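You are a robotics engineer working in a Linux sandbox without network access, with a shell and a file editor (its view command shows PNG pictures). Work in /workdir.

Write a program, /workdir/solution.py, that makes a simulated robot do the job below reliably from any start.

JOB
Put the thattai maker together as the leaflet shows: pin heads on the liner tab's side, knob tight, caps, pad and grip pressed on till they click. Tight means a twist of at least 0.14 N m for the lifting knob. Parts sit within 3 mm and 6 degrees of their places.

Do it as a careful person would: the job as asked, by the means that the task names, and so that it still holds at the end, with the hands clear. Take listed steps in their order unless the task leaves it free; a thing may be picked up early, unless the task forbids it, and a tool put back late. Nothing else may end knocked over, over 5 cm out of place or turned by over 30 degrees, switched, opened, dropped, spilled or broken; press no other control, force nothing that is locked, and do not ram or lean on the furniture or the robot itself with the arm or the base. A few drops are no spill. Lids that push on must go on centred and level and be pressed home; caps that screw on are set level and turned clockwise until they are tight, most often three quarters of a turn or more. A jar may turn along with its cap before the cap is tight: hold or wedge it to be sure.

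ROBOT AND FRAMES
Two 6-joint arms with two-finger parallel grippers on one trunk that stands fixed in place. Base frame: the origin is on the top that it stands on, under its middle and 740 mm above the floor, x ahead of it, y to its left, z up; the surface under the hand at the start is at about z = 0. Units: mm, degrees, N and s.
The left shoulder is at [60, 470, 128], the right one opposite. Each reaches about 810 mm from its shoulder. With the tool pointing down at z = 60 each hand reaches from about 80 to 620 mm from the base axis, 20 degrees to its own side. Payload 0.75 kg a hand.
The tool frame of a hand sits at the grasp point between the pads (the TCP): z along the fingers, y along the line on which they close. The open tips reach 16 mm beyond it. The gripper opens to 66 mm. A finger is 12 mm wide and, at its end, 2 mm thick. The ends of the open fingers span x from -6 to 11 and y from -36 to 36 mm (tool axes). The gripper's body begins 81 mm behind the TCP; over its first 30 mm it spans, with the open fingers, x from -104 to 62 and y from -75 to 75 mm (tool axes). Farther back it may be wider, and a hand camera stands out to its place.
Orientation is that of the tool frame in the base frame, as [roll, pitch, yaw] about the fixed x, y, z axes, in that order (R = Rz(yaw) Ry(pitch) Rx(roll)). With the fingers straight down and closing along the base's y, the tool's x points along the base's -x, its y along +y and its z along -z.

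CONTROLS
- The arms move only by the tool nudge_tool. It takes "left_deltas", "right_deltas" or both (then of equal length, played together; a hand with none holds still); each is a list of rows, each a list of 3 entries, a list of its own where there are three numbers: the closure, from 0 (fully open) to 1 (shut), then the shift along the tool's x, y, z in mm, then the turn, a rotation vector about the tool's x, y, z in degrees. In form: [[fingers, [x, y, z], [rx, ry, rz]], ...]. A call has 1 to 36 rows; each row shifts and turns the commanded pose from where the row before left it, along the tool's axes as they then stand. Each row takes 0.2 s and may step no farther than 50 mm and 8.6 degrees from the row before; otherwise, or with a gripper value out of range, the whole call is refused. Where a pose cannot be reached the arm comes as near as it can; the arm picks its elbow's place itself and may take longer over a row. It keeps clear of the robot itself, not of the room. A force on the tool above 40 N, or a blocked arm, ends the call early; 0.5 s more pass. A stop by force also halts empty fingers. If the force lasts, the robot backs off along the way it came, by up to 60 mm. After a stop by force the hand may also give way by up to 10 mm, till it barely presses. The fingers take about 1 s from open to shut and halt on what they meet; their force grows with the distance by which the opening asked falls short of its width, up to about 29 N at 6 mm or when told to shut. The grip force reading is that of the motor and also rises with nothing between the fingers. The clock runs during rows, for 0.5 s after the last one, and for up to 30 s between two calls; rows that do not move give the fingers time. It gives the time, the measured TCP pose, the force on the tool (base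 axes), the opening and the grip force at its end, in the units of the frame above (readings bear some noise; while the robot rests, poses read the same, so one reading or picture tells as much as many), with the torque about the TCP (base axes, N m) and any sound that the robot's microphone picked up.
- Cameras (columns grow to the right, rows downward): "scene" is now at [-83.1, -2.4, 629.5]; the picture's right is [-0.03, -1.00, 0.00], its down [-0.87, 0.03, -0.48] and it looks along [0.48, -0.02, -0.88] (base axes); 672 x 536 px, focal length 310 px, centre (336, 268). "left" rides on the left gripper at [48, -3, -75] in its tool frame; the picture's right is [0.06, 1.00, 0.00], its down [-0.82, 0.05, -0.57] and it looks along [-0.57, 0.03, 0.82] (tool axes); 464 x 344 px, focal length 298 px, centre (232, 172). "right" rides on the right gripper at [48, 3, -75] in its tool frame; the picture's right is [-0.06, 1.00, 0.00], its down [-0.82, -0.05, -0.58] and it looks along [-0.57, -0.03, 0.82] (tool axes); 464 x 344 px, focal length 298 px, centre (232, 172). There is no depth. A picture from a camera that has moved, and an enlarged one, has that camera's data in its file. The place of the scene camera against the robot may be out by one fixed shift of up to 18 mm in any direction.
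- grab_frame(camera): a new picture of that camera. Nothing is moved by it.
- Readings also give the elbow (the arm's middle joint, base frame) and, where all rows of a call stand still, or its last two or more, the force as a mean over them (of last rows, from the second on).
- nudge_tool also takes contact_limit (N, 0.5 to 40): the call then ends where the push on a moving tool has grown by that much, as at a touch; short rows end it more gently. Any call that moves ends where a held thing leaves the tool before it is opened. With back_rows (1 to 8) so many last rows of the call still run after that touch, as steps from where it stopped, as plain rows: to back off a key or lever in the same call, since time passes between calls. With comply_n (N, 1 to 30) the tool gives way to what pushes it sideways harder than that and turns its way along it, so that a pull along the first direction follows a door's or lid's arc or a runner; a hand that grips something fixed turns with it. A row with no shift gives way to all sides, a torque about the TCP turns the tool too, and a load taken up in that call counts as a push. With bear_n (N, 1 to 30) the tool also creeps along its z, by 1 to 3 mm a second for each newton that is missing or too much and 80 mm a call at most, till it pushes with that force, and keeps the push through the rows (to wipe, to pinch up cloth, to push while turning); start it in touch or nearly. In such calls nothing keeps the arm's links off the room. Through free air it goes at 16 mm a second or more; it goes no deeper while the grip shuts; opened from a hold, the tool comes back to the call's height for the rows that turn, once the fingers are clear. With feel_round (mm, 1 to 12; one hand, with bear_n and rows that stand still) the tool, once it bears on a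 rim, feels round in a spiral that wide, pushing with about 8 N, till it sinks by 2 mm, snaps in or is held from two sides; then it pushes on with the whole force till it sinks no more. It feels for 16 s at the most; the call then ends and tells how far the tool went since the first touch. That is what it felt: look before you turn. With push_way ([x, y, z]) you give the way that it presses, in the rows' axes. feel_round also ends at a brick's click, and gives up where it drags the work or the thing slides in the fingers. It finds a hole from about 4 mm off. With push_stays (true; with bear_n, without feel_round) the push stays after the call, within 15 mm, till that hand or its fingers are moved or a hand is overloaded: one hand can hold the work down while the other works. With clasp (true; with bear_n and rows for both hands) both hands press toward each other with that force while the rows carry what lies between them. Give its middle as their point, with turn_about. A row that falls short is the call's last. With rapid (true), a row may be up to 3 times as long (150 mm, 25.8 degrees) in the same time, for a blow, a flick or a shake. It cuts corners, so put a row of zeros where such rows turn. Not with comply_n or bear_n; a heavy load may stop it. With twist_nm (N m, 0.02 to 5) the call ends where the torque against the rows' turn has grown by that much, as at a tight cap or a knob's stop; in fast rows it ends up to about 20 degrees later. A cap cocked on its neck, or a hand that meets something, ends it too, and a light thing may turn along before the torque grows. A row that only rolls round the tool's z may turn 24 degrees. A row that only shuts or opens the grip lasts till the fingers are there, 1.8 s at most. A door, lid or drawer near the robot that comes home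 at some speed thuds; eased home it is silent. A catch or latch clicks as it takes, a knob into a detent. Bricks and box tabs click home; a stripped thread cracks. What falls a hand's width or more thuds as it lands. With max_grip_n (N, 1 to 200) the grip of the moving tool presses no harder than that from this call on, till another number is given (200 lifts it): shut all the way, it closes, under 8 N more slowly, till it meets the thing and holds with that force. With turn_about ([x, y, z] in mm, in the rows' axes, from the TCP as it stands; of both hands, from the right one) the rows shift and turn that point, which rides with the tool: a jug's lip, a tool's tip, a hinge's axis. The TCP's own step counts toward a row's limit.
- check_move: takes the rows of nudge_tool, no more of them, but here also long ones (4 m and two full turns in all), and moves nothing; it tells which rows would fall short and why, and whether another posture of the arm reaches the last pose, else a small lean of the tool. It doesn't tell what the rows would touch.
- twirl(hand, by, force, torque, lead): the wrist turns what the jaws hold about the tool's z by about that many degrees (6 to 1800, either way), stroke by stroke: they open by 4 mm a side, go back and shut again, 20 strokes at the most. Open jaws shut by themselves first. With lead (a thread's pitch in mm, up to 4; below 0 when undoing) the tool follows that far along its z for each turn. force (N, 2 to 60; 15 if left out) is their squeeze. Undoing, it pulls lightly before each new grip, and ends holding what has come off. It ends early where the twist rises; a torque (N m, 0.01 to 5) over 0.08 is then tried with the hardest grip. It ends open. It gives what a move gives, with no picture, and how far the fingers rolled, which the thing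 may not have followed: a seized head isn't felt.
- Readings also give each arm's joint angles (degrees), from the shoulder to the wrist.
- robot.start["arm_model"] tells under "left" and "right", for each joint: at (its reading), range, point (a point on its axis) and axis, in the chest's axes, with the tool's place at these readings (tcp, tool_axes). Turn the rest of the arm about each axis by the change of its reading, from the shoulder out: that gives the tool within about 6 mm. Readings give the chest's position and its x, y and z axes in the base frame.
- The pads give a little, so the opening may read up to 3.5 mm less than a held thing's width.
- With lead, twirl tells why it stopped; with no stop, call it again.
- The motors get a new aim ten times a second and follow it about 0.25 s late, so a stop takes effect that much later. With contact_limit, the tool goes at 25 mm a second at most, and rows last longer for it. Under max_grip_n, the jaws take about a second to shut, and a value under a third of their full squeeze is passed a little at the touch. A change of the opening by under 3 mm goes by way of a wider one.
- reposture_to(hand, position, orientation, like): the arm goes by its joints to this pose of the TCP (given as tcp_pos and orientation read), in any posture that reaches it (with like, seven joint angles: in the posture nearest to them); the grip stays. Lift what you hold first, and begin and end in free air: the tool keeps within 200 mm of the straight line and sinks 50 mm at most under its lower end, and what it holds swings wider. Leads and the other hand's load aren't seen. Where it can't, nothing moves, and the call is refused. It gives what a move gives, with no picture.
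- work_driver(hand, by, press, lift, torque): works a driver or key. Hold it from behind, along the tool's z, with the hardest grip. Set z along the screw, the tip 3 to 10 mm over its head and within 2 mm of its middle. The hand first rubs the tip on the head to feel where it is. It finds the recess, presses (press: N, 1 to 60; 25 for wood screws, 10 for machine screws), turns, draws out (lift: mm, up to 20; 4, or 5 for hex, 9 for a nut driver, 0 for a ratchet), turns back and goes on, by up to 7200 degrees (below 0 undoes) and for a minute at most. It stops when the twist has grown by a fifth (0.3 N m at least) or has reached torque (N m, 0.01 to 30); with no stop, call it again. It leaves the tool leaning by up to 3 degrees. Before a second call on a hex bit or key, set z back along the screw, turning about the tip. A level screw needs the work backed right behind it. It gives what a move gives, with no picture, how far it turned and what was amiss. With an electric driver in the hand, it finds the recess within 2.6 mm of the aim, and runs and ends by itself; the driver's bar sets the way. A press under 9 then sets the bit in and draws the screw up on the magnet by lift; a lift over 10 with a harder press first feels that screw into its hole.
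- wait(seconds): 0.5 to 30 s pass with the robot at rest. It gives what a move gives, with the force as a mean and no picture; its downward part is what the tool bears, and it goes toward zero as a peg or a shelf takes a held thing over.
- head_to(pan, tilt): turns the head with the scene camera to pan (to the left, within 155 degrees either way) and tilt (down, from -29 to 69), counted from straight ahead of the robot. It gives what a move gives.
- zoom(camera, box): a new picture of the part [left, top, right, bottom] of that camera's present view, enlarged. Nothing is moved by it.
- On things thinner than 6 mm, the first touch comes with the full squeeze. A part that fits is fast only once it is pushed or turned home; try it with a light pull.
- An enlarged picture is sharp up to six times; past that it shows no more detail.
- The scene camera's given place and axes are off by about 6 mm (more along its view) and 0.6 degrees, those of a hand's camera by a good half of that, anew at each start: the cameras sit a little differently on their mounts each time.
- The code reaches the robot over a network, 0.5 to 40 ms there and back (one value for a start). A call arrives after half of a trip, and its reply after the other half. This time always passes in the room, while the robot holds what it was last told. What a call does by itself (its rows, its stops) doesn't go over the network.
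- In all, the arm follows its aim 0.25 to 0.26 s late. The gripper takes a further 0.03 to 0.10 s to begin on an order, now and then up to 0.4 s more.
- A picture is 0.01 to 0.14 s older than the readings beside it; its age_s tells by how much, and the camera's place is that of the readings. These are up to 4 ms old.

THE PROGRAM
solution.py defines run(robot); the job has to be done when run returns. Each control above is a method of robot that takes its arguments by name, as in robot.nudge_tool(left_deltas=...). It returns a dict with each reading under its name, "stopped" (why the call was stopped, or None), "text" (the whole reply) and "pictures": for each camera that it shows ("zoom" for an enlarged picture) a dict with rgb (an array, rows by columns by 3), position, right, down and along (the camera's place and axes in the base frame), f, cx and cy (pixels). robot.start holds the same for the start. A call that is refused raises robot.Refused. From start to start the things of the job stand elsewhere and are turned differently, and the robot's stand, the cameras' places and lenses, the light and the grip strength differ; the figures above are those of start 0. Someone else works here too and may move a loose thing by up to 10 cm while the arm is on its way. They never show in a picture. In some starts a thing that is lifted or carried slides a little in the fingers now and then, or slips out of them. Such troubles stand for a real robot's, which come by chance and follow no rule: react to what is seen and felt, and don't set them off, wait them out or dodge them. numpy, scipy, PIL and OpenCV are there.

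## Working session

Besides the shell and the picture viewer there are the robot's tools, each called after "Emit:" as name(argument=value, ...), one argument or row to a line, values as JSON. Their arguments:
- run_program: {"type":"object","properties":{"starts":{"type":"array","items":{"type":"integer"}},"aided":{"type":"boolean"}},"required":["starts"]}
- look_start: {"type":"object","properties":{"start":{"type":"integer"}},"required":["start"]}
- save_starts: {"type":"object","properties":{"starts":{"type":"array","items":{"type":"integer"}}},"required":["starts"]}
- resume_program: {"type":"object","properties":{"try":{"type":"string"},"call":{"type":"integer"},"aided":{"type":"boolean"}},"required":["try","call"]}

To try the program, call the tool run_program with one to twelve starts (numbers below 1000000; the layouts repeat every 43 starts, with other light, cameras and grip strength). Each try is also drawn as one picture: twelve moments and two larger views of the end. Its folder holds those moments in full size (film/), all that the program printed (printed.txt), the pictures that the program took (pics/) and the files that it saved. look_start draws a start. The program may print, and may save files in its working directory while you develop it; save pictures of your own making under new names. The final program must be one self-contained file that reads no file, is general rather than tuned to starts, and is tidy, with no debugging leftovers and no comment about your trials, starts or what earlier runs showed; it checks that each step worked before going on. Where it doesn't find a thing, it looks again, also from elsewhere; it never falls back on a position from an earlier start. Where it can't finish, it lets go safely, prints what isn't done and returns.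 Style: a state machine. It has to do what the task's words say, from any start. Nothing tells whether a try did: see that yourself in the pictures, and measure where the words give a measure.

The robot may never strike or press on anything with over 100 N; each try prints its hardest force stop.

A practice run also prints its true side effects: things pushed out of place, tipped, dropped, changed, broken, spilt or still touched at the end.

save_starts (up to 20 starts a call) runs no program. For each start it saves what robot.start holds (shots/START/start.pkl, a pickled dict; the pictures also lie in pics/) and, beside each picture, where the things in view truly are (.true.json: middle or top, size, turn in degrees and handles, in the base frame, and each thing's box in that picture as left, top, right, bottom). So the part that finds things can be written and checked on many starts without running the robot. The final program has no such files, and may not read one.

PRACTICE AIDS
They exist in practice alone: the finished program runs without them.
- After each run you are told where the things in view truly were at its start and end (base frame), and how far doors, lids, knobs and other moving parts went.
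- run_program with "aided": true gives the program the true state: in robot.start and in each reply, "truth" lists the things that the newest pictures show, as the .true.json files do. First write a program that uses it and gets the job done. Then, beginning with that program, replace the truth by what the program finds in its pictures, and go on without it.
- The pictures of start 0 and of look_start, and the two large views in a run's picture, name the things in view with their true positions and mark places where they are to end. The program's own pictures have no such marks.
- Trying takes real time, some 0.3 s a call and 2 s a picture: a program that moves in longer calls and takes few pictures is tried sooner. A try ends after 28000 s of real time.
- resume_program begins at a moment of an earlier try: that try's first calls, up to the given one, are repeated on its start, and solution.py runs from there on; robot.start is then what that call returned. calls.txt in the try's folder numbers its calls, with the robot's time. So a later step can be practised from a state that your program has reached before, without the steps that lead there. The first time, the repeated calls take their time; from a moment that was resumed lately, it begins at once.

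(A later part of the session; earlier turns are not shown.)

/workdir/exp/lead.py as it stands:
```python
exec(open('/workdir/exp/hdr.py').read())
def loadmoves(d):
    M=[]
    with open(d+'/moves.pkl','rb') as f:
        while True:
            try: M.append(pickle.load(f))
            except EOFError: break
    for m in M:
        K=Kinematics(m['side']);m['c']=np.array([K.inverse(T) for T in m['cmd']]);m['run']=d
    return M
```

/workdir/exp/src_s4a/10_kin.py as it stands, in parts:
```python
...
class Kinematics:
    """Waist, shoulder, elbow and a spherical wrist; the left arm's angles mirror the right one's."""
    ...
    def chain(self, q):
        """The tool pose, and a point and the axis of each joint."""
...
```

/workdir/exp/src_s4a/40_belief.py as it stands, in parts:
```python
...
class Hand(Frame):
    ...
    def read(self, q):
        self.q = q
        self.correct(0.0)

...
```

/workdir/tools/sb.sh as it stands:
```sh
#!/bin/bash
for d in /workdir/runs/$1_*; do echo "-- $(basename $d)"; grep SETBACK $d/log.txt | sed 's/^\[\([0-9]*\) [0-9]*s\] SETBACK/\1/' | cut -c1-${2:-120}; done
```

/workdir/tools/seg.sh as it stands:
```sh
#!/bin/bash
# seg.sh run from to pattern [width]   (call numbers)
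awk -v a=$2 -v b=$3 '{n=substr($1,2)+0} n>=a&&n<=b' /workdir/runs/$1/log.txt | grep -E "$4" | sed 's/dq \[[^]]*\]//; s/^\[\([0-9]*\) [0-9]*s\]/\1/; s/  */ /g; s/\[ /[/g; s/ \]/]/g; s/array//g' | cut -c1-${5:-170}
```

```bash
cd /workdir
tools/seg.sh 027_start141 236 250 '>>|STOP' 260; tools/seg.sh 027_start162 386 396 '>>|STOP' 260; echo; tools/seg.sh 027_start142 560 617 'INS|DONE|PINCH|LEAN|>>' 110
```

```text
239 >> nudge_tool stopped= stopped in row 19 (left hand): the arm was blocked (upper arm on something outside); the commanded pose is now the measured one the left upper arm leant on something, up to 45 N hardest press of base, trunk or arm so far: 45 N stops 
239 mv l 40 [186.1 370.1 68.1] err [-2.7 0.15 -6.5] w 66.0 STOP
240 >> nudge_tool stopped= None the left upper arm leant on something, up to 7 N hardest press of base, trunk or arm so far: 45 N stops so far: 1
241 >> nudge_tool stopped= None hardest press of base, trunk or arm so far: 45 N stops so far: 1
246 >> nudge_tool stopped= None the left upper arm leant on something, up to 32 N hardest press of base, trunk or arm so far: 45 N stops so far: 1
247 >> nudge_tool stopped= stopped in row 2 (left hand): the arm was blocked (upper arm on something outside); the commanded pose is now the measured one the left upper arm leant on something, up to 42 N hardest press of base, trunk or arm so far: 45 N stops s
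247 mv l 27 [198.5 372.6 80.1] err [9.81 2.82 5.6] w 66.0 STOP
248 >> nudge_tool stopped= None the left upper arm leant on something, up to 10 N hardest press of base, trunk or arm so far: 45 N stops so far: 2
249 >> nudge_tool stopped= None hardest press of base, trunk or arm so far: 45 N stops so far: 2
388 >> nudge_tool stopped= None the left upper arm leant on something, up to 35 N hardest press of base, trunk or arm so far: 35 N
389 >> nudge_tool stopped= stopped in row 2 (left hand): the arm was blocked (upper arm on something outside); the commanded pose is now the measured one the left upper arm leant on something, up to 40 N hardest press of base, trunk or arm so far: 40 N stops s
389 mv l 32 [211.7 360.4 70.9] err [1.55 0.95 -5.05] w 65.5 STOP
390 >> nudge_tool stopped= None hardest press of base, trunk or arm so far: 40 N stops so far: 1
395 >> nudge_tool stopped= stopped in row 22 (left hand): the arm was blocked (upper arm on something outside); the commanded pose is now the measured one the left upper arm leant on something, up to 48 N hardest press of base, trunk or arm so far: 48 N stops 
395 mv l 21 [220.2 368.1 79.] err [12.54 10.24 2.78] w 65.5 STOP
396 >> nudge_tool stopped= None the left upper arm leant on something, up to 25 N hardest press of base, trunk or arm so far: 48 N stops so far: 2

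561 INS high pin () seen 0.73 [-0.1 0.2 0.8] 
561 DONE high pin [-0.1 0.2 0.8] base [308. -24.8 49.] yaw -87.5 tilt 0.1
575 PINCH left cap [212.9 88.6 32.] tilt 90 hd -89 w 17.2 q [67. 37. 73. 1. 94. 154.] tilt 27 off [1.3 0.7 2.6
585 INS high cap (18,) seen 0.65 [23.6 8.2 2.3] inhand [0.2 0. 2.9] [0. -1.8 0.3]
592 INS high cap (18,) seen 0.63 [17.4 1.1 0.3] inhand [0.2 0.1 2.9] [0.1 -1.9 0.3]
596 INS high cap (5,) seen 0.80 [3.8 2.6 0.3] inhand [0.3 0.1 3.] [0.1 -1.9 0.3]
607 PINCH right pin [216.8 -40. 68.9] tilt 93 hd -87 w 16.8 q [52. 7. 134. 107. 37. -139.] tilt 58 off [1.3 0.
607 LEAN left [0.1 -2. -0.] [214.5 6.1 85.7]
607 LEAN right [-0.1 2. 0.] [218.5 -74.9 77.4]
608 LEAN left [0.1 -3. -0.] [214.9 5.6 86.2]
608 LEAN right [-0.1 3. 0.] [218.6 -74.8 77.5]
609 LEAN left [0.2 -4. -0.] [214.9 5.4 86.2]
609 LEAN right [-0.2 4. 0.] [218.6 -75.1 77.5]
610 LEAN left [0.2 -5. -0.] [215.4 4.9 86.5]
610 LEAN right [-0.2 5. 0.] [219. -75.6 77.4]
611 LEAN left [0.3 -6. -0.] [215.7 3.9 86.6]
611 LEAN right [-0.3 6. 0.] [219. -76.2 77.4]
612 LEAN left [0.3 -7. -0.] [216.1 3.9 86.4]
612 LEAN right [-0.3 7. 0.] [219.1 -76.1 77.3]
613 LEAN left [0.3 -8. -0.] [217.1 3.7 86.2]
613 LEAN right [-0.3 8. 0.] [219.4 -76.2 77.2]
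614 LEAN left [0.4 -10. -0.] [217.6 3.3 85.9]
614 LEAN right [-0.4 10. 0.] [219.5 -76.8 77.2]
615 LEAN left [0.5 -12. -0.] [218. 1.5 85.8]
615 LEAN right [-0.5 12. 0.] [219.5 -77. 77.4]
616 LEAN left [0.6 -14. -0.] [217.7 -3.1 85.8]
616 LEAN right [-0.6 14. 0.] [219.2 -76.6 78.1]
```

```bash
cd /workdir && for d in runs/02[0367]_*; do n=$(grep -c "leant" $d/log.txt); [ $n -gt 0 ] && echo $d $n $(grep -o "the [a-z ]* leant on [a-z]*, up to [0-9]* N" $d/log.txt | head -1); done; sed -i 's/grep SETBACK \$d/grep -m1 -o ".*leant on[^N]*N" $d\/log.txt | cut -c1-12,35-140; grep SETBACK $d/' tools/sb.sh
cat > /tmp/c.py <<'EOF'
exec(open('/workdir/exp/lead.py').read())
K=Kinematics('left')
def ys(q): 
    e=K.chain(q)[1][2];return 470-300*np.sin(np.radians(q[1]))*np.sin(np.radians(q[0])),e[1],60+300*np.sin(np.radians(q[1]))*np.cos(np.radians(q[0]))
for d in sorted(glob.glob('/workdir/runs/02[67]_*')):
    M=[m for m in loadmoves(d) if m['side']=='left']
    ok=max((m for m in M if m['ok']),key=lambda m:ys(m['q'])[0]);pk_=max((c for m in M if m['ok'] for c in m['c']),key=lambda c:ys(c)[0])
    print(d[-3:],'rest',np.round(ys(ok['q'])),'cmd',np.round(ys(pk_)),[(m['n'],*np.round(ys(m['q'])).astype(int).tolist(),m['q'][:2].round().tolist()) for m in M if not m['ok']][:3])
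EOF
python3 /tmp/c.py
```

```text
runs/027_start141 17 the commanded pose is now the measured one the left upper arm leant on something, up to 45 N
runs/027_start162 4 the left upper arm leant on something, up to 35 N
t10 rest [557. 502.  39.] cmd [560. 505.  39.] []
t15 rest [532. 474.  48.] cmd [535. 478.  48.] []
t33 rest [479. 473. -18.] cmd [487. 465.  17.] []
t50 rest [571. 515.  47.] cmd [575. 520.  47.] []
t72 rest [552. 499.  26.] cmd [553. 501.  26.] []
rt9 rest [538. 488.  22.] cmd [543. 493.  19.] []
129 rest [522. 470.  33.] cmd [537. 485.  26.] []
132 rest [565. 511.  34.] cmd [563. 509.  35.] []
134 rest [509. 455.  42.] cmd [524. 478.  20.] []
135 rest [572. 519.  31.] cmd [576. 523.  30.] []
137 rest [565. 536. -73.] cmd [568. 518.  14.] []
140 rest [521. 469.  33.] cmd [526. 475.  30.] []
141 rest [553. 521. -51.] cmd [555. 521. -44.] [(239, 555, 521, -43, [40.0, -26.0]), (247, 552, 521, -52, [36.0, -28.0]), (256, 553, 521, -50, [37.0, -27.0])]
142 rest [517. 483.  -5.] cmd [523. 477.  19.] [(959, 269, 228, 119, [74.0, 44.0])]
143 rest [499. 446.  46.] cmd [507. 463.  27.] []
146 rest [502. 452.  41.] cmd [521. 475.  20.] []
147 rest [522. 470.  34.] cmd [529. 475.  36.] []
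162 rest [523. 485.  -1.] cmd [547. 517. -52.] [(389, 547, 517, -51, [35.0, -27.0]), (395, 545, 517, -56, [33.0, -27.0])]
```

```bash
cd /workdir && wc -l src/* dev/* && cat tools/build.sh
```

```text
   134 src/10_kin.py
   254 src/20_vision.py
   115 src/30_parts.py
   163 src/40_belief.py
   198 src/50_arm.py
   280 src/60_bench.py
   125 src/70_moves.py
   189 src/80_handling.py
   139 src/85_staging.py
   447 src/90_job.py
    28 dev/common.py
    36 dev/job.py
    60 dev/log.py
    19 dev/t1.py
    18 dev/t2.py
    20 dev/t3.py
    48 dev/t4.py
    77 dev/t5.py
    95 dev/t6.py
    22 dev/t7.py
    16 dev/t9.py
  2483 total
#!/bin/bash
# build.sh [dev files...]
cd /workdir
cat src/*.py "$@" > solution.py
python3 -m py_compile solution.py && rm -rf __pycache__ && wc -l solution.py
```

```bash
cd /workdir && cat src/90_job*
```

```text
# ---------------------------------------------------------------- the job

class Step:
    """One line of the leaflet. A part goes to its place on a host in a direction, with its lead point first.
    It is lined up at the first of the stops, in mm short of the seat, and looked at again at each of the others.
    The state `finish` follows; a `pin` has to be held meanwhile, and a pin goes `through` the part of another step."""

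    def __init__(self, parts, name, host, place, direction, stops, finish, lead=(0, 0, 0), pin=None, through=None):
        self.name, self.part, self.host, self.pin = name, parts[name], parts[host], parts.get(pin)
        self.place, self.direction, self.stops, self.finish, self.lead, self.through = place, direction, stops, finish, lead, through
        self.bearers = [through.part] if through else [self.host] if host != "base" else []
        self.fast, self.done, self.setbacks, self.relaid = False, False, 0, 0

    @property
    def way(self):
        return self.host.T[:3, :3] @ self.direction

    def seat(self, short=0.0):
        return shifted(self.host.T @ self.place, -self.way * short)

    def miss(self, short=0.0):
        return apply(self.seat(short), self.lead) - apply(self.part.T, self.lead)

    def misfit(self):
        """How far the part's lead point is short of its seat and beside its way, and the part's angle from its seat."""
        T, seat = self.part.T, self.seat()
        angle = angle_between(T[:3, 2], seat[:3, 2]) if self.part.kind in TURNED else gap(T, seat)[1]
        return self.miss() @ self.way, np.linalg.norm(np.cross(self.miss(), self.way)), angle

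    def engaged(self):
        short, beside, angle = self.misfit()
        return self.part.known and -5 < short < self.stops[0] - 4 and beside < 6 and angle < 15

    def caught(self):
        """Whether the part can no longer be drawn back."""
        return self.fast or (self.finish == "screw" and self.engaged() and self.misfit()[0] < THREAD_LENGTH - 1)

    def home(self, allowance=0.0):
        short, beside, angle = self.misfit()
        return np.hypot(short, beside) < allowance + (3.5 if self.fast else 2.4) and angle < 5 + allowance


def leaflet(parts):
    step = functools.partial(Step, parts)

    def hinge(which, axis, leaf):
        """A leaf goes into its fork, a pin through both from the liner tab's side, and a cap onto the pin's tip."""
        head, tip = (pose(axis + side * FORK_HALF, axes_along(side)) for side in (EX, -EX))
        return [leaf, step(which + " pin", "base", head, -EX, (60, 47, 36, 15, 0), "release", -EZ * PIN_SHAFT, through=leaf),
                step(which + " cap", "base", tip, EX, (18, 5), "back_up", pin=which + " pin")]

    return [step("liner", "base", pose(EZ * BASE_TOP), -EZ, (18, 0), "release"),
            *hinge("low", LOW_HINGE, step("plate", "base", pose(LOW_HINGE - KNUCKLE), -EZ, (24, 13, 0), "release", KNUCKLE)),
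            step("knob", "plate", pose(KNOB_SEAT + EZ), -EZ, (14, 4.5), "screw"),
            step("pad", "plate", pose(PAD_SEAT), -EZ, (14, 4), "press"),
            *hinge("high", HIGH_HINGE, step("lever", "base", pose(HIGH_HINGE - EZ * 1.2), -EZ, (28, 15, 0), "release")),
            step("grip", "lever", pose(EY * ROD_START, axes_along(EY)), -EY, (62, 47, 26, 6), "back_up", pin="high pin")]


class Job(Stager):
    """The state machine. Each state is a method that gives the name of the next; a setback leads to `recover`."""

    PATIENCE = 7
    LOOKOUTS = ((280, 140, 90), (400, 120, 150), (200, 260, 0), (330, 260, 180), (280, 300, -60), (400, 60, 20))
    TIGHT = 0.27  # N m as read, of which the wrist's own friction takes up to 0.08

    def __init__(self, robot):
        super().__init__(Link(robot))
        self.steps = leaflet(self.parts)
        self.step, self.arm, self.backer, self.calibrated = self.steps[0], None, None, []

    def run(self):
        state = "take_stock"
        while state:
            try:
                state = getattr(self, state)()
            except (Setback, np.linalg.LinAlgError) as setback:
                print(f"{self.step.name}: {setback}")
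                self.step.setbacks += 1
                state = "recover" if self.step.setbacks <= self.PATIENCE else "give_up"

    # ---- what the states share

    @property
    def part(self):
        return self.step.part

    @property
    def host(self):
        return self.step.host

    def inspect(self, short=0.0):
        """Looks at the part and its host with every camera that is near; gives how well the part was seen."""
        watched = [self.base, *self.step.bearers, self.part]
        focus = (apply(self.step.seat(short), self.step.lead) + apply(self.step.seat(short), self.part.shape.middle)) / 2
        cameras = [arm.camera for arm in self.arms if not self.parked(arm)] + [self.head]
        fits = [self.look(camera, focus, 35 + 0.7 * self.part.shape.radius, watched) for camera in cameras]
        seen = [max((fit.score for fit in column if fit and fit.count > 15), default=0.0) for column in zip(*fits)]
        if seen[0] < self.SEEN:
            self.base.lose()
            raise Setback("the base is not where it was")
        return seen[-1]

    def touched(self):
        """The work may have shifted under a hand."""
        self.base.loosen(spread_of((1.5, 1.5, 0), (0, 0, 1)))
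        for part in self.step.bearers:
            part.loosen(spread_of(0.4, (0.3, 0.3, 0.5)))
        if self.arm.load:
            self.check_hold(self.arm)
            self.jostle(self.arm, 0.5)

    def clicked(self):
        """Whether the part has snapped home and not popped off again."""
        for sound in self.robot.sounds:
            if sound in ("snap", "click", "pop") and self.part.kind in ("cap", "pad", "grip"):
                self.step.fast = sound != "pop"
        self.robot.sounds.clear()
        return self.step.fast

    def fittings(self, holds):
        """Adds to each (cost, arm, grasp) what it takes to bring the part to its seat with it."""
        leave = -self.step.way * (self.step.stops[0] + 8)
        return [(cost + self.easiest(arm, self.part, grasp, self.step.seat(), leave)[0], arm, grasp) for cost, arm, grasp in holds
                if not (self.step.pin and arm is self.right)]

    def advance(self, stop, sway, extra):
        """Moves the held part along its way to a stop, circling by `sway` to find the opening, and aims an extra shift past it."""
        arm, start = self.arm, self.step.misfit()[0]
        shares = np.linspace(0, 1, max(int(abs(start - stop) / 1.5), 24 if sway else 3) + 1)[1:]
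        sideways = axes_along(self.step.way)[:, :2] if self.part.kind in TURNED else self.host.T[:3, :2] * (1, 0.3)
        circles = [sway * np.sin(np.pi * s) ** 0.5 * sideways @ (np.cos(6 * np.pi * s), np.sin(6 * np.pi * s)) for s in shares]
        poses = [self.tool_for(arm, shifted(self.step.seat(start + (stop - start) * s), circle + extra * s)) for s, circle in zip(shares, circles)]
        arm.follow(arm.joints_along(line(arm.T, poses[0], 1.5) + poses[1:]), free=False)
        self.touched()
        self.inspect(stop)

    def find_at_seat(self, camera):
        """A part that has left the fingers may have stayed on its way in."""
        part, trials = self.part, []
        view = camera.view(apply(self.step.seat(self.step.stops[0] / 2), part.shape.middle), part.shape.radius + 40)
        for short in np.arange(0, self.step.stops[0] - 5, 6.0) if view else ():
            part.put(self.host, self.step.seat(short), (1, 1, 4), 2, pose(self.step.seat(short)[:3, 3], axes_along(self.step.way)))
            fit = self.match(camera, view.coarse(part.middle, DETAIL.get(part.kind, np.inf)), [part], part, 0.3)[1]
            if fit and fit.count > 25 and fit.score > self.SURE:
                trials.append((-fit.score, fit.motion @ part.T))
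        part.lose()
        if trials:
            part.put(self.host, cheapest(trials)[1], 2, 3)

    def ease_off(self):
        if self.backer:
            play({arm: arm.leaning(self.step.way * sense) for arm, sense in ((self.arm, 1), (self.backer, -1))})

    def dismiss_backer(self):
        arm, self.backer = self.backer, None
        if arm:
            self.let_go(arm, None, -self.base.T[:3, 0])
            arm.move(shifted(arm.T, self.base.T[:3, :3] @ vec(35, 0, 25)), step=6.0)

    # ---- the states

    def take_stock(self):
        for arm in self.arms:
            self.park(arm)
        if self.board is None:
            self.aim_head()
        if self.host.known and not self.part.known:
            self.find_at_seat(self.head)
        self.survey()
        for arm in self.arms:
            if arm not in self.calibrated:
                self.find_mount(arm)
                self.calibrate(arm)
                self.calibrated.append(arm)
        self.square_board()
        return "choose"

    def choose(self):
        undone = [step for step in self.steps if not step.done]
        if not undone:
            return "review"
        self.step = undone[0]
        if self.arm and self.arm.load:
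            if self.host.known and self.arm.load is self.part:
                return "present"
            self.put_aside(self.arm)
        if not (self.host.known and self.part.known):
            return "search"
        if self.site_cost(self.base.T) > (1 if self.step is self.steps[0] else 1.5):
            return "place_base"
        return "fetch"

    def search(self):
        """Looks for what is lost with the hands' cameras, from place after place."""
        for (x, y, facing), arm in itertools.product(self.LOOKOUTS, self.arms):
            m = arm.kinematics.mirror
            target = pose((x, -m * y, 190 + 15 * (self.step.setbacks % 3)), hand_axes(m * facing))
            if self.strain(arm, target) < 1:
                self.park(self.other(arm))
                self.travel(arm, target)
                arm.jaws(FULL_OPENING)
                self.look(arm.camera, bearings=True)
                if self.host.known and not self.part.known:
                    self.find_at_seat(arm.camera)
                self.survey(arm.camera)
                if self.host.known and self.part.known:
                    return "choose"
        self.step.setbacks += 2
        raise Setback(f"the {self.part.kind if self.host.known else self.host.kind} is not found")

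    def place_base(self):
        self.arm = None
        self.slide_base()
        self.step.setbacks += 0.5
        return "take_stock" if self.step.setbacks <= self.PATIENCE else "give_up"

    def fetch(self):
        choice = cheapest(self.fittings(self.holds(self.part, GRASPS[self.part.kind])))
        if choice is None or choice[0] > 4:
            return "regrasp"
        _, self.arm, grasp = choice
        self.park(self.other(self.arm))
        self.pick(self.arm, self.part, grasp)
        if self.step.engaged():
            self.watch(self.arm, apply(self.part.T, self.step.lead), self.tool_for(self.arm, self.step.seat()))
            return "insert"
        self.lift(self.arm)
        return "present"

    def regrasp(self):
        """Lays the part down so that it can be taken as the step needs it; a part on its head goes by way of its side."""
        part, self.arm = self.part, None
        fittings = [option for option in self.fittings((grasp.cost, arm, grasp) for arm in self.arms for grasp in GRASPS[part.kind])
                    if option[0] < np.inf]
        if not fittings:
            return "place_base"
        ready = [(cost + min(c + self.easiest(arm, part, grasp, T)[0] for c, arm, grasp in fittings), T)
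                 for cost, T in self.layouts(part, LOOKS[part.kind][3][0])]
        if not self.relay(part, ready, 2.0 + 2 * self.step.relaid):
            turning = [waist_grasp(part.kind, lean, 3.5) for lean in (52.5, 142.5)] if part.kind in TURNED else []
            halfway = [(cost + self.easiest(arm, part, grasp, T)[0], T)
                       for cost, T in self.layouts(part, 90) for arm in self.arms for grasp in turning]
            overturned = list(self.layouts(part, 180)) if part.kind in TURNED else []
            if not any(self.relay(part, layouts) for layouts in (halfway, ready, overturned)):
                raise Setback(f"no hand can take the {part.kind} as it lies")
        self.step.relaid += 1
        return "fetch" if self.step.relaid <= self.PATIENCE else "give_up"

    def present(self):
        """Carries the part to just before its seat and lines it up there by sight."""
        arm, standoff = self.arm, self.step.stops[0]
        leave = -self.step.way * (standoff + 8)
        seat = self.easiest(arm, self.part, arm.grasp, self.step.seat(), leave)[1]
        if seat is None:
            self.put_aside(arm)
            return "place_base"
        tool = seat @ arm.grasp.tool
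        if self.step.finish == "screw":
            tool = tool @ pose(rotation=rot(EZ * (-140 - arm.kinematics.mirror * arm.joints_along([tool])[0][5])))
        self.travel(arm, shifted(tool, leave + EZ * 8))
        self.check_hold(arm)
        self.jostle(arm)
        self.touched()
        self.watch(arm, apply(self.step.seat(standoff), self.step.lead), tool)
        for each in self.arms:
            self.look(each.camera, bearings=True)
        for attempt in range(6):
            self.check_hold(arm)
            if self.inspect(standoff) < self.SEEN:
                self.put_aside(arm)
                raise Setback(f"the {self.part.kind} has turned in the fingers")
            short, beside, angle = self.step.misfit()
            if attempt and abs(short - standoff) < 2.5 and beside < 1.8 and angle < 1.2:
                break
            arm.settle(self.tool_for(arm, self.step.seat(standoff)), 1.2, 4.0)
        return "insert"

    def insert(self):
        for stop in self.step.stops[1:]:
            if stop and self.step.misfit()[0] < stop:
                continue
            extra = self.step.way * (0 if stop else 1.2)
            for sway in (0.0, 0.8, 1.5, 2.3):
                self.advance(stop, sway, extra)
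                short, beside, angle = self.step.misfit()
                if self.clicked() or (short < stop + 2.5 if stop else short < 1.5 and beside < 1.5 + 0.35 * sway and angle < 3):
                    break
                miss = self.step.miss(stop)
                extra = 0.7 * extra + unit(miss) * min(np.linalg.norm(miss), 3.0)
            else:
                raise Setback(f"the {self.part.kind} does not go in")
        return self.step.finish

    def back_up(self):
        """The other hand holds the hinge pin by its head against the coming push."""
        arm, pin = self.other(self.arm), self.step.pin
        pin.loosen(spread_of((0, 0, 2), 0))
        self.look(arm.camera, pin.middle, 55, [pin])
        worker = self.arm.bodies(self.arm.joints_along([self.tool_for(self.arm, self.step.seat())])[0])
        leave, options = self.base.T[:3, :3] @ vec(35, 0, 25), []
        for cost, each, grasp in self.holds(pin, [waist_grasp("pin", lean, 5) for lean in range(25, 60, 5)], leave):
            if each is arm:
                apart = clearance(arm.bodies(arm.hand.readings_for(pin.T @ grasp.tool)), worker, 30.0)
                options.append((cost + (30 - apart) / 8 if apart > 10 else np.inf, grasp))
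        if not cheapest(options):
            raise Setback("there is no room to hold the pin")
        self.backer, arm.grasp = arm, cheapest(options)[1]
        self.pinch(arm, pin, arm.grasp, leave)
        if abs(arm.width - arm.grasp.width) > 4:
            raise Setback("the pin's head is not between the fingers")
        return "press"

    def press(self):
        """Pushes a little harder each time, till the part clicks."""
        for force in (2, 3, 4, 5, 6, 7, 8, 10, 12, 14):
            if self.clicked():
                return "straighten" if self.part.kind == "grip" else "release"
            plans = {self.arm: self.arm.leaning(self.step.way * force, True)}
            if self.backer:
                plans[self.backer] = self.backer.leaning(-self.step.way * force, self.part.kind == "cap")
            play(plans)
        raise Setback(f"the {self.part.kind} does not click")

    def straighten(self):
        """The lever has play on its pin; the hand on the grip swings it over the middle of the pad."""
        self.ease_off()
        for _ in range(4):
            self.touched()
            self.inspect()
            aside = apply(inv(self.base.T), self.part.middle)[0]
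            if abs(aside) < 1.5:
                break
            self.arm.move(shifted(self.arm.T, -aside * self.base.T[:3, 0]), step=1.5, free=False)
        return "release"

    def screw(self):
        """Turns the knob down stroke by stroke, slowly where the thread may end, till the twist is enough."""
        arm, m = self.arm, self.arm.kinematics.mirror
        left = 360 * min(self.step.misfit()[0], THREAD_LENGTH) / PITCH
        while left > -720:
            while m * arm.hand.q[5] < 145:
                before = m * arm.hand.q[5]
                if left > 290:
                    free = arm.roll(min(150 - before, left - 280), 7.0, twist_nm=0.12)
                else:
                    free = arm.roll(min(150 - before, 10), 2.0, twist_nm=0.12)
                left -= m * arm.hand.q[5] - before
                if (not free or arm.torque > 0.12) and self.tighten():
                    return "release"
            self.regrip(max(left, 0) * PITCH / 360)
        raise Setback("the knob does not take its thread")

    def tighten(self):
        """Turns on by small steps while the twist rises; tells whether it came to be enough."""
        twists = [self.arm.torque]
        for _ in range(40):
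            self.arm.roll(1.2, 0.6)
            twists = twists[-2:] + [self.arm.torque]
            if len(twists) == 3 and not 0.1 < np.mean(twists) < self.TIGHT:
                break
        self.step.fast = np.mean(twists) >= self.TIGHT
        return self.step.fast

    def regrip(self, short):
        """Lets go, turns the wrist back and takes the knob again, which stands so far short of its seat."""
        arm, knob = self.arm, self.part
        self.let_go(arm, self.host)
        arm.roll(-150 - arm.kinematics.mirror * arm.hand.q[5], 7.0)
        self.touched()
        knob.put(self.host, self.step.seat(short), (0.2, 0.2, 0.7), 0.3)
        if self.inspect(short) < self.SEEN or not self.step.engaged():
            knob.lose()
            raise Setback("the knob has come off its stud")
        T = spun(self.step.seat(short), arm.grasp.tool, arm.T[:3, :3])
        arm.settle(T @ arm.grasp.tool, 1.0, 2.0)
        arm.jaws(0)
        knob.put(arm.hand, T, 0.7, 1.0)
        arm.load = knob
        self.check_hold(arm)

    def release(self):
        arm = self.arm
        self.ease_off()
        self.let_go(arm, self.host, self.step.way)
        self.dismiss_backer()
        self.park(self.other(arm))
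        arm.move(shifted(arm.T, LIFT * 0.6 - arm.T[:3, 2] * 20), step=6.0)
        return "verify"

    def verify(self):
        self.arm.jaws(FULL_OPENING)
        self.touched()
        if self.inspect() < self.SEEN:
            self.part.lose()
            raise Setback(f"the {self.part.kind} is not seen in its place")
        if not ((self.clicked() or self.step.finish == "release") and self.step.home()):
            raise Setback(f"the {self.part.kind} is not home")
        self.step.done = True
        return "choose"

    def recover(self):
        """Frees the hands from the work, then takes stock."""
        self.dismiss_backer()
        for arm in self.arms:
            self.check_hold(arm)
            if arm.load is self.part and self.step.engaged() and not self.step.caught():
                arm.move(shifted(arm.T, -self.step.way * (self.step.stops[0] + 4 - self.step.misfit()[0])), step=2.0, free=False)
            elif arm.load is self.base or (arm.load is self.part and self.step.caught()) or (arm.closure == 1 and not arm.load):
                self.let_go(arm, self.world if arm.load is self.base else self.host)
            elif arm.load and (arm is not self.arm or arm.load is not self.part):
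                self.put_aside(arm)
        if self.step.through and self.step.setbacks > 1 and not self.step.engaged():
            self.step.through.done = self.step.through.home(-0.7)
        return "take_stock"

    def review(self):
        """A last look at each part of the work, with the hands clear."""
        for arm in self.arms:
            self.park(arm)
        for self.step in self.steps:
            self.part.loosen(spread_of(0.7, 0.7))
            fit = self.look(self.head, self.part.middle, self.part.shape.radius + 45, [self.base, self.part])[1]
            if fit and fit.count > 40 and (fit.score < self.SEEN - 0.1 or not self.step.home(2.0)):
                self.step.done = self.step.fast = False
                self.part.lose()
                raise Setback(f"the {self.part.kind} has left its place")
        print("The thattai maker is put together.")

    def give_up(self):
        for arm in self.arms:
            try:
                self.dismiss_backer()
                if arm.load and not self.step.engaged() and arm.load is not self.base:
                    self.put_aside(arm)
                arm.jaws(FULL_OPENING)
                arm.load = None
                self.park(arm)
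            except Setback as setback:
                print(setback)
        print("Not done:", ", ".join(step.name for step in self.steps if not step.done))


def run(robot):
    Job(robot).run()
```

```bash
cd /workdir && cat src/70_moves* src/80_handling*
```

```text
# ---------------------------------------------------------------- getting about

def joint_line(start, end):
    """Joint waypoints, eased in and out."""
    count = int(np.ceil(max(np.abs(end - start)[:3].sum() / 4.0, np.abs(end - start).max() / 5.0, 1)))
    shares = np.arange(1, count + 1) / count
    return [start + (end - start) * (s - 0.6 * np.sin(2 * np.pi * s) / (2 * np.pi)) for s in shares]


class Mover(Bench):
    def floor(self):
        return [(TABLE, np.eye(4))] + ([] if self.board is None else [(BOARD, self.board)])

    def obstacles(self, ignore=()):
        things = [part.body for part in self.resting() if part not in ignore] + [(s, self.trunk.T) for s in (FIXTURES, WALL)]
        return things + ([] if self.board is None else [self.leaflet])

    def room(self, arm, q, opening=None):
        """The clearance of an arm and its load in a posture, up to 25 mm."""
        if arm.hand.meets_wall(q):
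            return -np.inf
        bodies, T = arm.bodies(q, opening), arm.hand.chain(q)[0]
        hand = bodies[:5] + ([(arm.load.shape, T @ arm.load.local)] if arm.load else [])
        return min(clearance(hand, self.obstacles() + self.floor()), clearance(hand + bodies[5:], self.other(arm).bodies()))

    def crowding(self, T, opening, ignore):
        """How hemmed in a hand is at a tool pose: 0 with room to spare, infinite where it does not fit."""
        fingers, body = fingers_at(FINGERS, T, opening), fingers_at(FINGER_ROOTS, T, opening) + [(PALM, T)]
        if clearance(fingers, self.floor()) < -0.5:
            return np.inf
        things = self.obstacles(ignore)
        ease = min(clearance(fingers, things, 4.0) / 4, (clearance(body, things + self.floor(), 20.0) - 4) / 16)
        beside_board = 1 - clearance(fingers, [(BOARD, self.board)], 10.0) / 10 if T[2, 3] < TIP_Z + BOARD_TOP - 2 else 0.0
        return 1 - ease + 4 * beside_board ** 2 if ease > 0 else np.inf

    def strain(self, arm, T):
        """How awkward a tool pose is for an arm: 0 at ease, infinite out of reach."""
        q = arm.hand.readings_for(T)
        if q is None or arm.hand.meets_wall(q):
            return np.inf
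        margins = np.minimum(q - JOINT_RANGE[:, 0], JOINT_RANGE[:, 1] - q)
        return float((np.maximum(0, 1 - margins / 20) ** 2).sum())

    def barred(self, arm, T):
        """Near its own body, the robot is asked whether it will go to a tool pose."""
        if clearance([(PALM, T)], [(FIXTURES, self.trunk.T)], 50.0) >= 50:
            return False
        step = inv(arm.command) @ arm.command_for(arm.hand.readings_for(T), np.zeros(6))
        rows = {arm.side + "_deltas": [[arm.closure, step[:3, 3].tolist(), rotvec(step).tolist()]]}
        return "no clear posture" in self.robot.check_move(**rows)["text"]

    def climb(self, arm, T, height):
        """Joint readings straight up from a tool pose toward a height, as far as the arm can."""
        readings = [arm.hand.readings_for(U) for U in line(T, shifted(T, EZ * (height - T[2, 3])))] if height > T[2, 3] + 5 else []
        return list(itertools.takewhile(lambda q: q is not None and not arm.hand.meets_wall(q), readings))

    def route(self, arm, target):
        """A clear way to a tool pose through the joints, over the top if need be; or None."""
        start, goal = arm.hand.q, arm.hand.readings_for(target, 2.0)
        if goal is None:
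            return None
        first, last = self.room(arm, start), self.room(arm, goal)
        if last < 1:
            return None
        low = min(arm.T[2, 3], target[2, 3])
        for wanted, height in itertools.product((18.0, 8.0), low + vec(0, 40, 80, 130, 190)):
            up, down = [start] + self.climb(arm, arm.T, height), self.climb(arm, target, height)[::-1] + [goal]
            via = (up[-1] + down[0]) / 2
            via[1:3] = max(via[1] - 20, -12), min(via[2] + 12, 125)
            for middle in (joint_line(up[-1], down[0]), joint_line(up[-1], via) + joint_line(via, down[0])):
                path = up[1:] + middle + down[1:]
                gone = np.cumsum(np.abs(np.diff([start] + path, axis=0)) @ (2, 2, 2, 0.5, 1, 0.3))
                needed = np.minimum(wanted, np.minimum(max(first, -20) + 0.4 * gone, last + 0.4 * (gone[-1] - gone)) - 3)
                if all(self.room(arm, q) >= least for q, least in zip(path, needed)):
                    return path
        return None

    def travel(self, arm, target):
        path = self.route(arm, target)
        if path is None and not self.parked(self.other(arm)):
            self.park(self.other(arm))
            path = self.route(arm, target)
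        if path is None:
            raise Setback(f"there is no clear way for the {arm.side} arm")
        if not arm.follow(path):
            raise Setback(f"the {arm.side} arm was stopped on its way")

    def parking(self, arm):
        m = arm.kinematics.mirror
        return pose((330, -15 - 435 * m, 250), hand_axes(20 * m))

    def parked(self, arm):
        return gap(arm.T, self.parking(arm))[0] < 40

    def park(self, arm):
        if not self.parked(arm):
            path = self.route(arm, self.parking(arm))
            if path is None or not arm.follow(path):
                raise Setback(f"the {arm.side} arm cannot get out of the way")

    def look(self, camera, centre=None, radius=None, parts=(), bearings=False):
        """Takes a picture and fits the given parts, each with what it carries; gives their fits.
        With bearings, the camera first finds itself from all that lies in view."""
        view = camera.view(centre, radius)
        if view is None:
            return [None] * len(parts)
        if bearings:
            self.observe(camera, view, self.resting(), self.world, 0.6)
        return [self.observe(camera, view, self.family(part), part) for part in parts]

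    def calibrate(self, arm):
        """Learns an arm's joint errors by looking at the parts from a few sides."""
        m, good = arm.kinematics.mirror, 0
        for x, y, facing, lean in ((-20, 170, 90, 0), (-60, 150, 20, -10), (40, 190, 150, 0), (-60, 260, 70, 15), (0, 110, 110, -10)):
            target = pose(apply(self.board, (x, -m * y, 170)), hand_axes(m * facing, lean))
            if good < 3 and self.strain(arm, target) < 1:
                self.travel(arm, target)
                view = arm.camera.view()
                fits = [self.observe(arm.camera, view, self.resting(), self.world, slack) for slack in (2.0, 0.6)]
                good += bool(fits[1] and fits[1].score > 0.55)
        self.park(arm)
        if good < 2:
            raise Setback(f"the {arm.side} hand's camera does not find the parts")


# ---------------------------------------------------------------- picking up and letting go

class Grasp:
    """A pinch at a point of a part: the camera looks `forward`, the fingers point `down` and lean forward."""

    def __init__(self, point, forward, down, lean, depth, width, cost=0.0, across=TIP_X):
        R = np.column_stack([-forward, np.cross(forward, down), down]) @ rot(EY * -lean)
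        self.pinch = pose((across, 0, TIP_Z - depth))
        self.tool = pose(point, R) @ inv(self.pinch)
        self.width, self.gape, self.cost = width, width + 14, cost

    def moved(self, T):
        grasp = copy.copy(self)
        grasp.tool = T @ self.tool
        return grasp


# Turned parts: where along their axis they are pinched, and how wide they are there.
WAISTS = {"pin": (10, 18), "cap": (10, 18), "grip": (40, 22), "pad": (7.5, 22), "knob": (21, 28)}


def waist_grasp(kind, lean, depth, cost=0.0, across=TIP_X):
    """Lean 0 is square to the axis and looks toward the end that goes first; lean 90 is straight from behind."""
    height, width = WAISTS[kind]
    return Grasp(EZ * height, -EZ, EX, lean, depth, width, cost, across)


def loose_grasps(kind):
    """Pinches round the waist from any side, deep or shallow, and across the ends of a short part."""
    grasps = [waist_grasp(kind, lean, depth, cost) for lean in np.arange(-180, 180, 7.5) for depth, cost in ((3.5, 0), (1.8, 1))]
    middle = SHAPES[kind].middle
    return grasps + [Grasp(middle, EY * sense, EX, 0, 4, 2 * middle[2], 0.5) for sense in (1, -1) if middle[2] < 20 and kind != "pin"]


# The grasps with which each kind can be fitted, and those with which it can be laid down anew.
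GRASPS = {
    "base": [Grasp(point, EY * sense, -EZ, lean, 6, 2 * FORK_HALF, cost + abs(lean) / 100)
             for point, cost in ((HIGH_HINGE - EZ * 4, 0), (LOW_HINGE - EZ * 2, 0.2)) for sense in (1, -1) for lean in (0, 20, -20)],
    "liner": [Grasp((98, 0, 12), EY * sense, -EZ, lean, 7.5, 4, abs(lean) / 60) for sense in (1, -1) for lean in (0, 15, -15, 30)],
    "plate": [Grasp((0, 15, 16), EY * sense, -EZ, lean * sense, 4, 9.5, abs(lean - 20) / 100 + 0.4 * (1 - sense))
              for sense in (1, -1) for lean in (20, 30, 10, 0, -15)],
    "lever": [Grasp((0, 60, 0), -EY * sense, -EZ, lean, 4.5, 14, abs(lean) / 60 + 0.3 * (1 - sense))
              for sense in (1, -1) for lean in (0, 15, -15, -25)],
    "pin": [waist_grasp("pin", lean, 6, abs(lean - 25) / 80) for lean in (25, 35, 12, 0, -12)],
    "cap": [waist_grasp("cap", lean, 6, abs(lean - 38) / 40) for lean in (38, 45, 30, 22)],
    "grip": [waist_grasp("grip", lean, 7, abs(lean) / 60) for lean in (0, 12, -12, -22)],
    "pad": [waist_grasp("pad", 90 + tilt, 4, abs(tilt) / 60) for tilt in (0, 12, -12, 24, -24)],
    "knob": [waist_grasp("knob", 90, 7, across=0)],
}
ANY_GRASPS = dict(GRASPS, **{kind: loose_grasps(kind) for kind in TURNED})
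LIFT = EZ * 45


def likenesses(kind, T):
    """The poses in which a part looks the same as in this one."""
    if kind not in TURNED:
        return [T]
    return [pose(T[:3, 3], axes_along(T[:3, 2]) @ rot(EZ * spin)) for spin in range(0, 360, 15)]


def spun(seat, tool, wanted):
    """The seat of a turned part, spun so that the tool that holds it has nearly the wanted axes."""
    M = tool[:3, :3] @ wanted.T @ seat[:3, :3]
    return seat @ pose(rotation=rot(EZ * heading((M[0, 0] + M[1, 1], M[0, 1] - M[1, 0]))))


class Handler(Mover):
    def __init__(self, robot):
        super().__init__(robot)
        self.misses = []

    def ill_luck(self, tool):
        """A cost for a tool pose like those at which the fingers have failed."""
        return sum(np.exp(-(distance / 25) ** 2 - (angle / 20) ** 2) for distance, angle in (gap(tool, T) for T in self.misses))

    def easiest(self, arm, part, grasp, T, leave=LIFT):
        """Cost and pose of that likeness of a part's pose at which a hand comes and leaves most easily."""
        rated = []
        for U in likenesses(part.kind, T):
            tool = U @ grasp.tool
            if tool[2, 2] < -0.5:
                strain = self.strain(arm, tool) + self.strain(arm, shifted(tool, leave))
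                rated.append((strain + 1.5 * tool[2, 1] ** 2 + self.ill_luck(tool), U))
        best, family = (np.inf, None), self.family(part)
        for cost, U in sorted(rated, key=lambda entry: entry[0]):
            for share in (0.0, 0.5, 1.0):
                if cost < best[0]:
                    cost += 0.5 * self.crowding(shifted(U @ grasp.tool, leave * share), grasp.gape, family)
            if cost < best[0] and not any(self.barred(arm, shifted(U @ grasp.tool, leave * share)) for share in (0, 1)):
                best = cost, U
        return best

    def holds(self, part, grasps, leave=LIFT):
        """The (cost, arm, grasp) with which a part can be taken as it lies."""
        for arm, grasp in itertools.product(self.arms, grasps):
            cost, U = self.easiest(arm, part, grasp, part.T, leave)
            if U is not None:
                yield cost + grasp.cost, arm, grasp.moved(inv(part.T) @ U)

    def confirm(self, arm, part):
        """Looks through the hand's camera; a part that is not where it was is given up as moved."""
        fit, = self.look(arm.camera, parts=[part], bearings=True)
        if part.shape.radius < 50:
            fit = self.look(arm.camera, part.middle, part.shape.radius + 22, [part])[0] or fit
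        if fit is None or fit.score < self.SEEN:
            part.lose()
            raise Setback(f"the {part.kind} is not where it was")

    def pinch(self, arm, part, grasp, leave=LIFT):
        """Comes down on a part by sight and shuts the fingers on it."""
        if arm.closure > 0:
            arm.jaws(FULL_OPENING)
        self.travel(arm, shifted(part.T @ grasp.tool, leave))
        part.loosen(part.own_spread((0.7, 0.7, 0.2), (0, 0, 0.5), pose(part.middle)))
        self.confirm(arm, part)
        arm.closure = 1 - grasp.gape / FULL_OPENING
        arm.settle(shifted(part.T @ grasp.tool, leave / 2), 2.5)
        self.confirm(arm, part)
        arm.settle(shifted(part.T @ grasp.tool, unit(leave) * 4), 1.5, 5.0)
        arm.move(part.T @ grasp.tool, step=2.0, free=False)
        arm.jaws(0)
        arm.grasp = grasp

    def pick(self, arm, part, grasp, leave=LIFT):
        """The shut fingers centre a part and square it to themselves."""
        self.misses.append(part.T @ grasp.tool)
        self.pinch(arm, part, grasp, leave)
        offset = (inv(arm.T) @ part.T @ grasp.tool)[:3, 3] * (1, 0, 1)
        part.put(arm.hand, arm.T @ pose(offset) @ inv(grasp.tool), (1, 0.3, 1), (2, 3, 1.5), arm.T @ grasp.pinch)
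        arm.load = part
        self.check_hold(arm)
        self.misses.pop()

    def lift(self, arm):
        arm.weight = WEIGHTS.get(arm.load.kind, 0.0)
        arm.unsettle(0.01 * arm.weight)
        arm.move(shifted(arm.T, LIFT), step=6.0)
        self.check_hold(arm)

    def check_hold(self, arm):
        part = arm.load
        if part and not max(1.2, arm.grasp.width - 3.8) < arm.width < arm.grasp.width + 3:
            arm.load, arm.weight = None, 0.0
            part.lose()
            raise Setback(f"the {arm.side} hand does not hold the {part.kind}")

    def jostle(self, arm, share=1.0):
        """The held part may have given a little in the fingers."""
        arm.load.loosen(arm.load.own_spread((1.5, 0.2, 1.5), (2, 4, 1), arm.T @ arm.grasp.pinch) * share ** 2)

    def let_go(self, arm, parent, push=-EZ):
        """Eases off to a light push, so that nothing springs, and opens the fingers."""
        arm.weight = 0.0
        play({arm: arm.leaning(push)})
        if arm.load:
            arm.load.put(parent, arm.load.T, 1.0, 1.5)
            arm.load = None
        arm.jaws(arm.width + 6)
        arm.jaws(max(arm.grasp.gape, arm.width))

    def tool_for(self, arm, goal):
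        """The tool pose that gives the held part a pose; a turned part keeps its spin."""
        tool = inv(arm.load.local)
        return (spun(goal, tool, arm.T[:3, :3]) if arm.load.kind in TURNED else goal) @ tool

    def watch(self, worker, focus, last):
        """Brings the idle hand's camera to where it sees the held part from the side, clear of the worker's way."""
        arm, part = self.other(worker), worker.load
        m, ahead = arm.kinematics.mirror, worker.bodies(worker.joints_along([last])[0])
        screens = [(*body, 2.0) for body in worker.bodies()] + [(*other.body, 0.0) for other in self.resting()]
        lens, rated = arm.camera.lens, []
        for facing, lean, distance in itertools.product((90, 65, 115, 40, 140), (35, 22), (210, 260)):
            R = hand_axes(m * facing, lean)
            T = pose(focus - R @ apply(arm.camera.frame.local, EZ * distance), R)
            if self.strain(arm, T) < 0.5:
                lens.T = T @ arm.camera.frame.local
                points = visible_edges(lens, [part.body], screens, 300 / distance)[0]
                near = (np.linalg.norm(points - focus, axis=1) < 60).sum()
                rated.append((near * (1 - abs(facing - 90) / 250) * (1 + lean / 200) * (1 - distance / 1000), T))
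        for _, T in sorted(rated, key=lambda entry: -entry[0]):
            q = arm.hand.readings_for(T)
            if self.room(arm, q, FULL_OPENING) > 12 and clearance(arm.bodies(q, FULL_OPENING), ahead + worker.bodies()) > 22:
                arm.jaws(FULL_OPENING)
                path = self.route(arm, T)
                if path:
                    return arm.follow(path)
        return False
```

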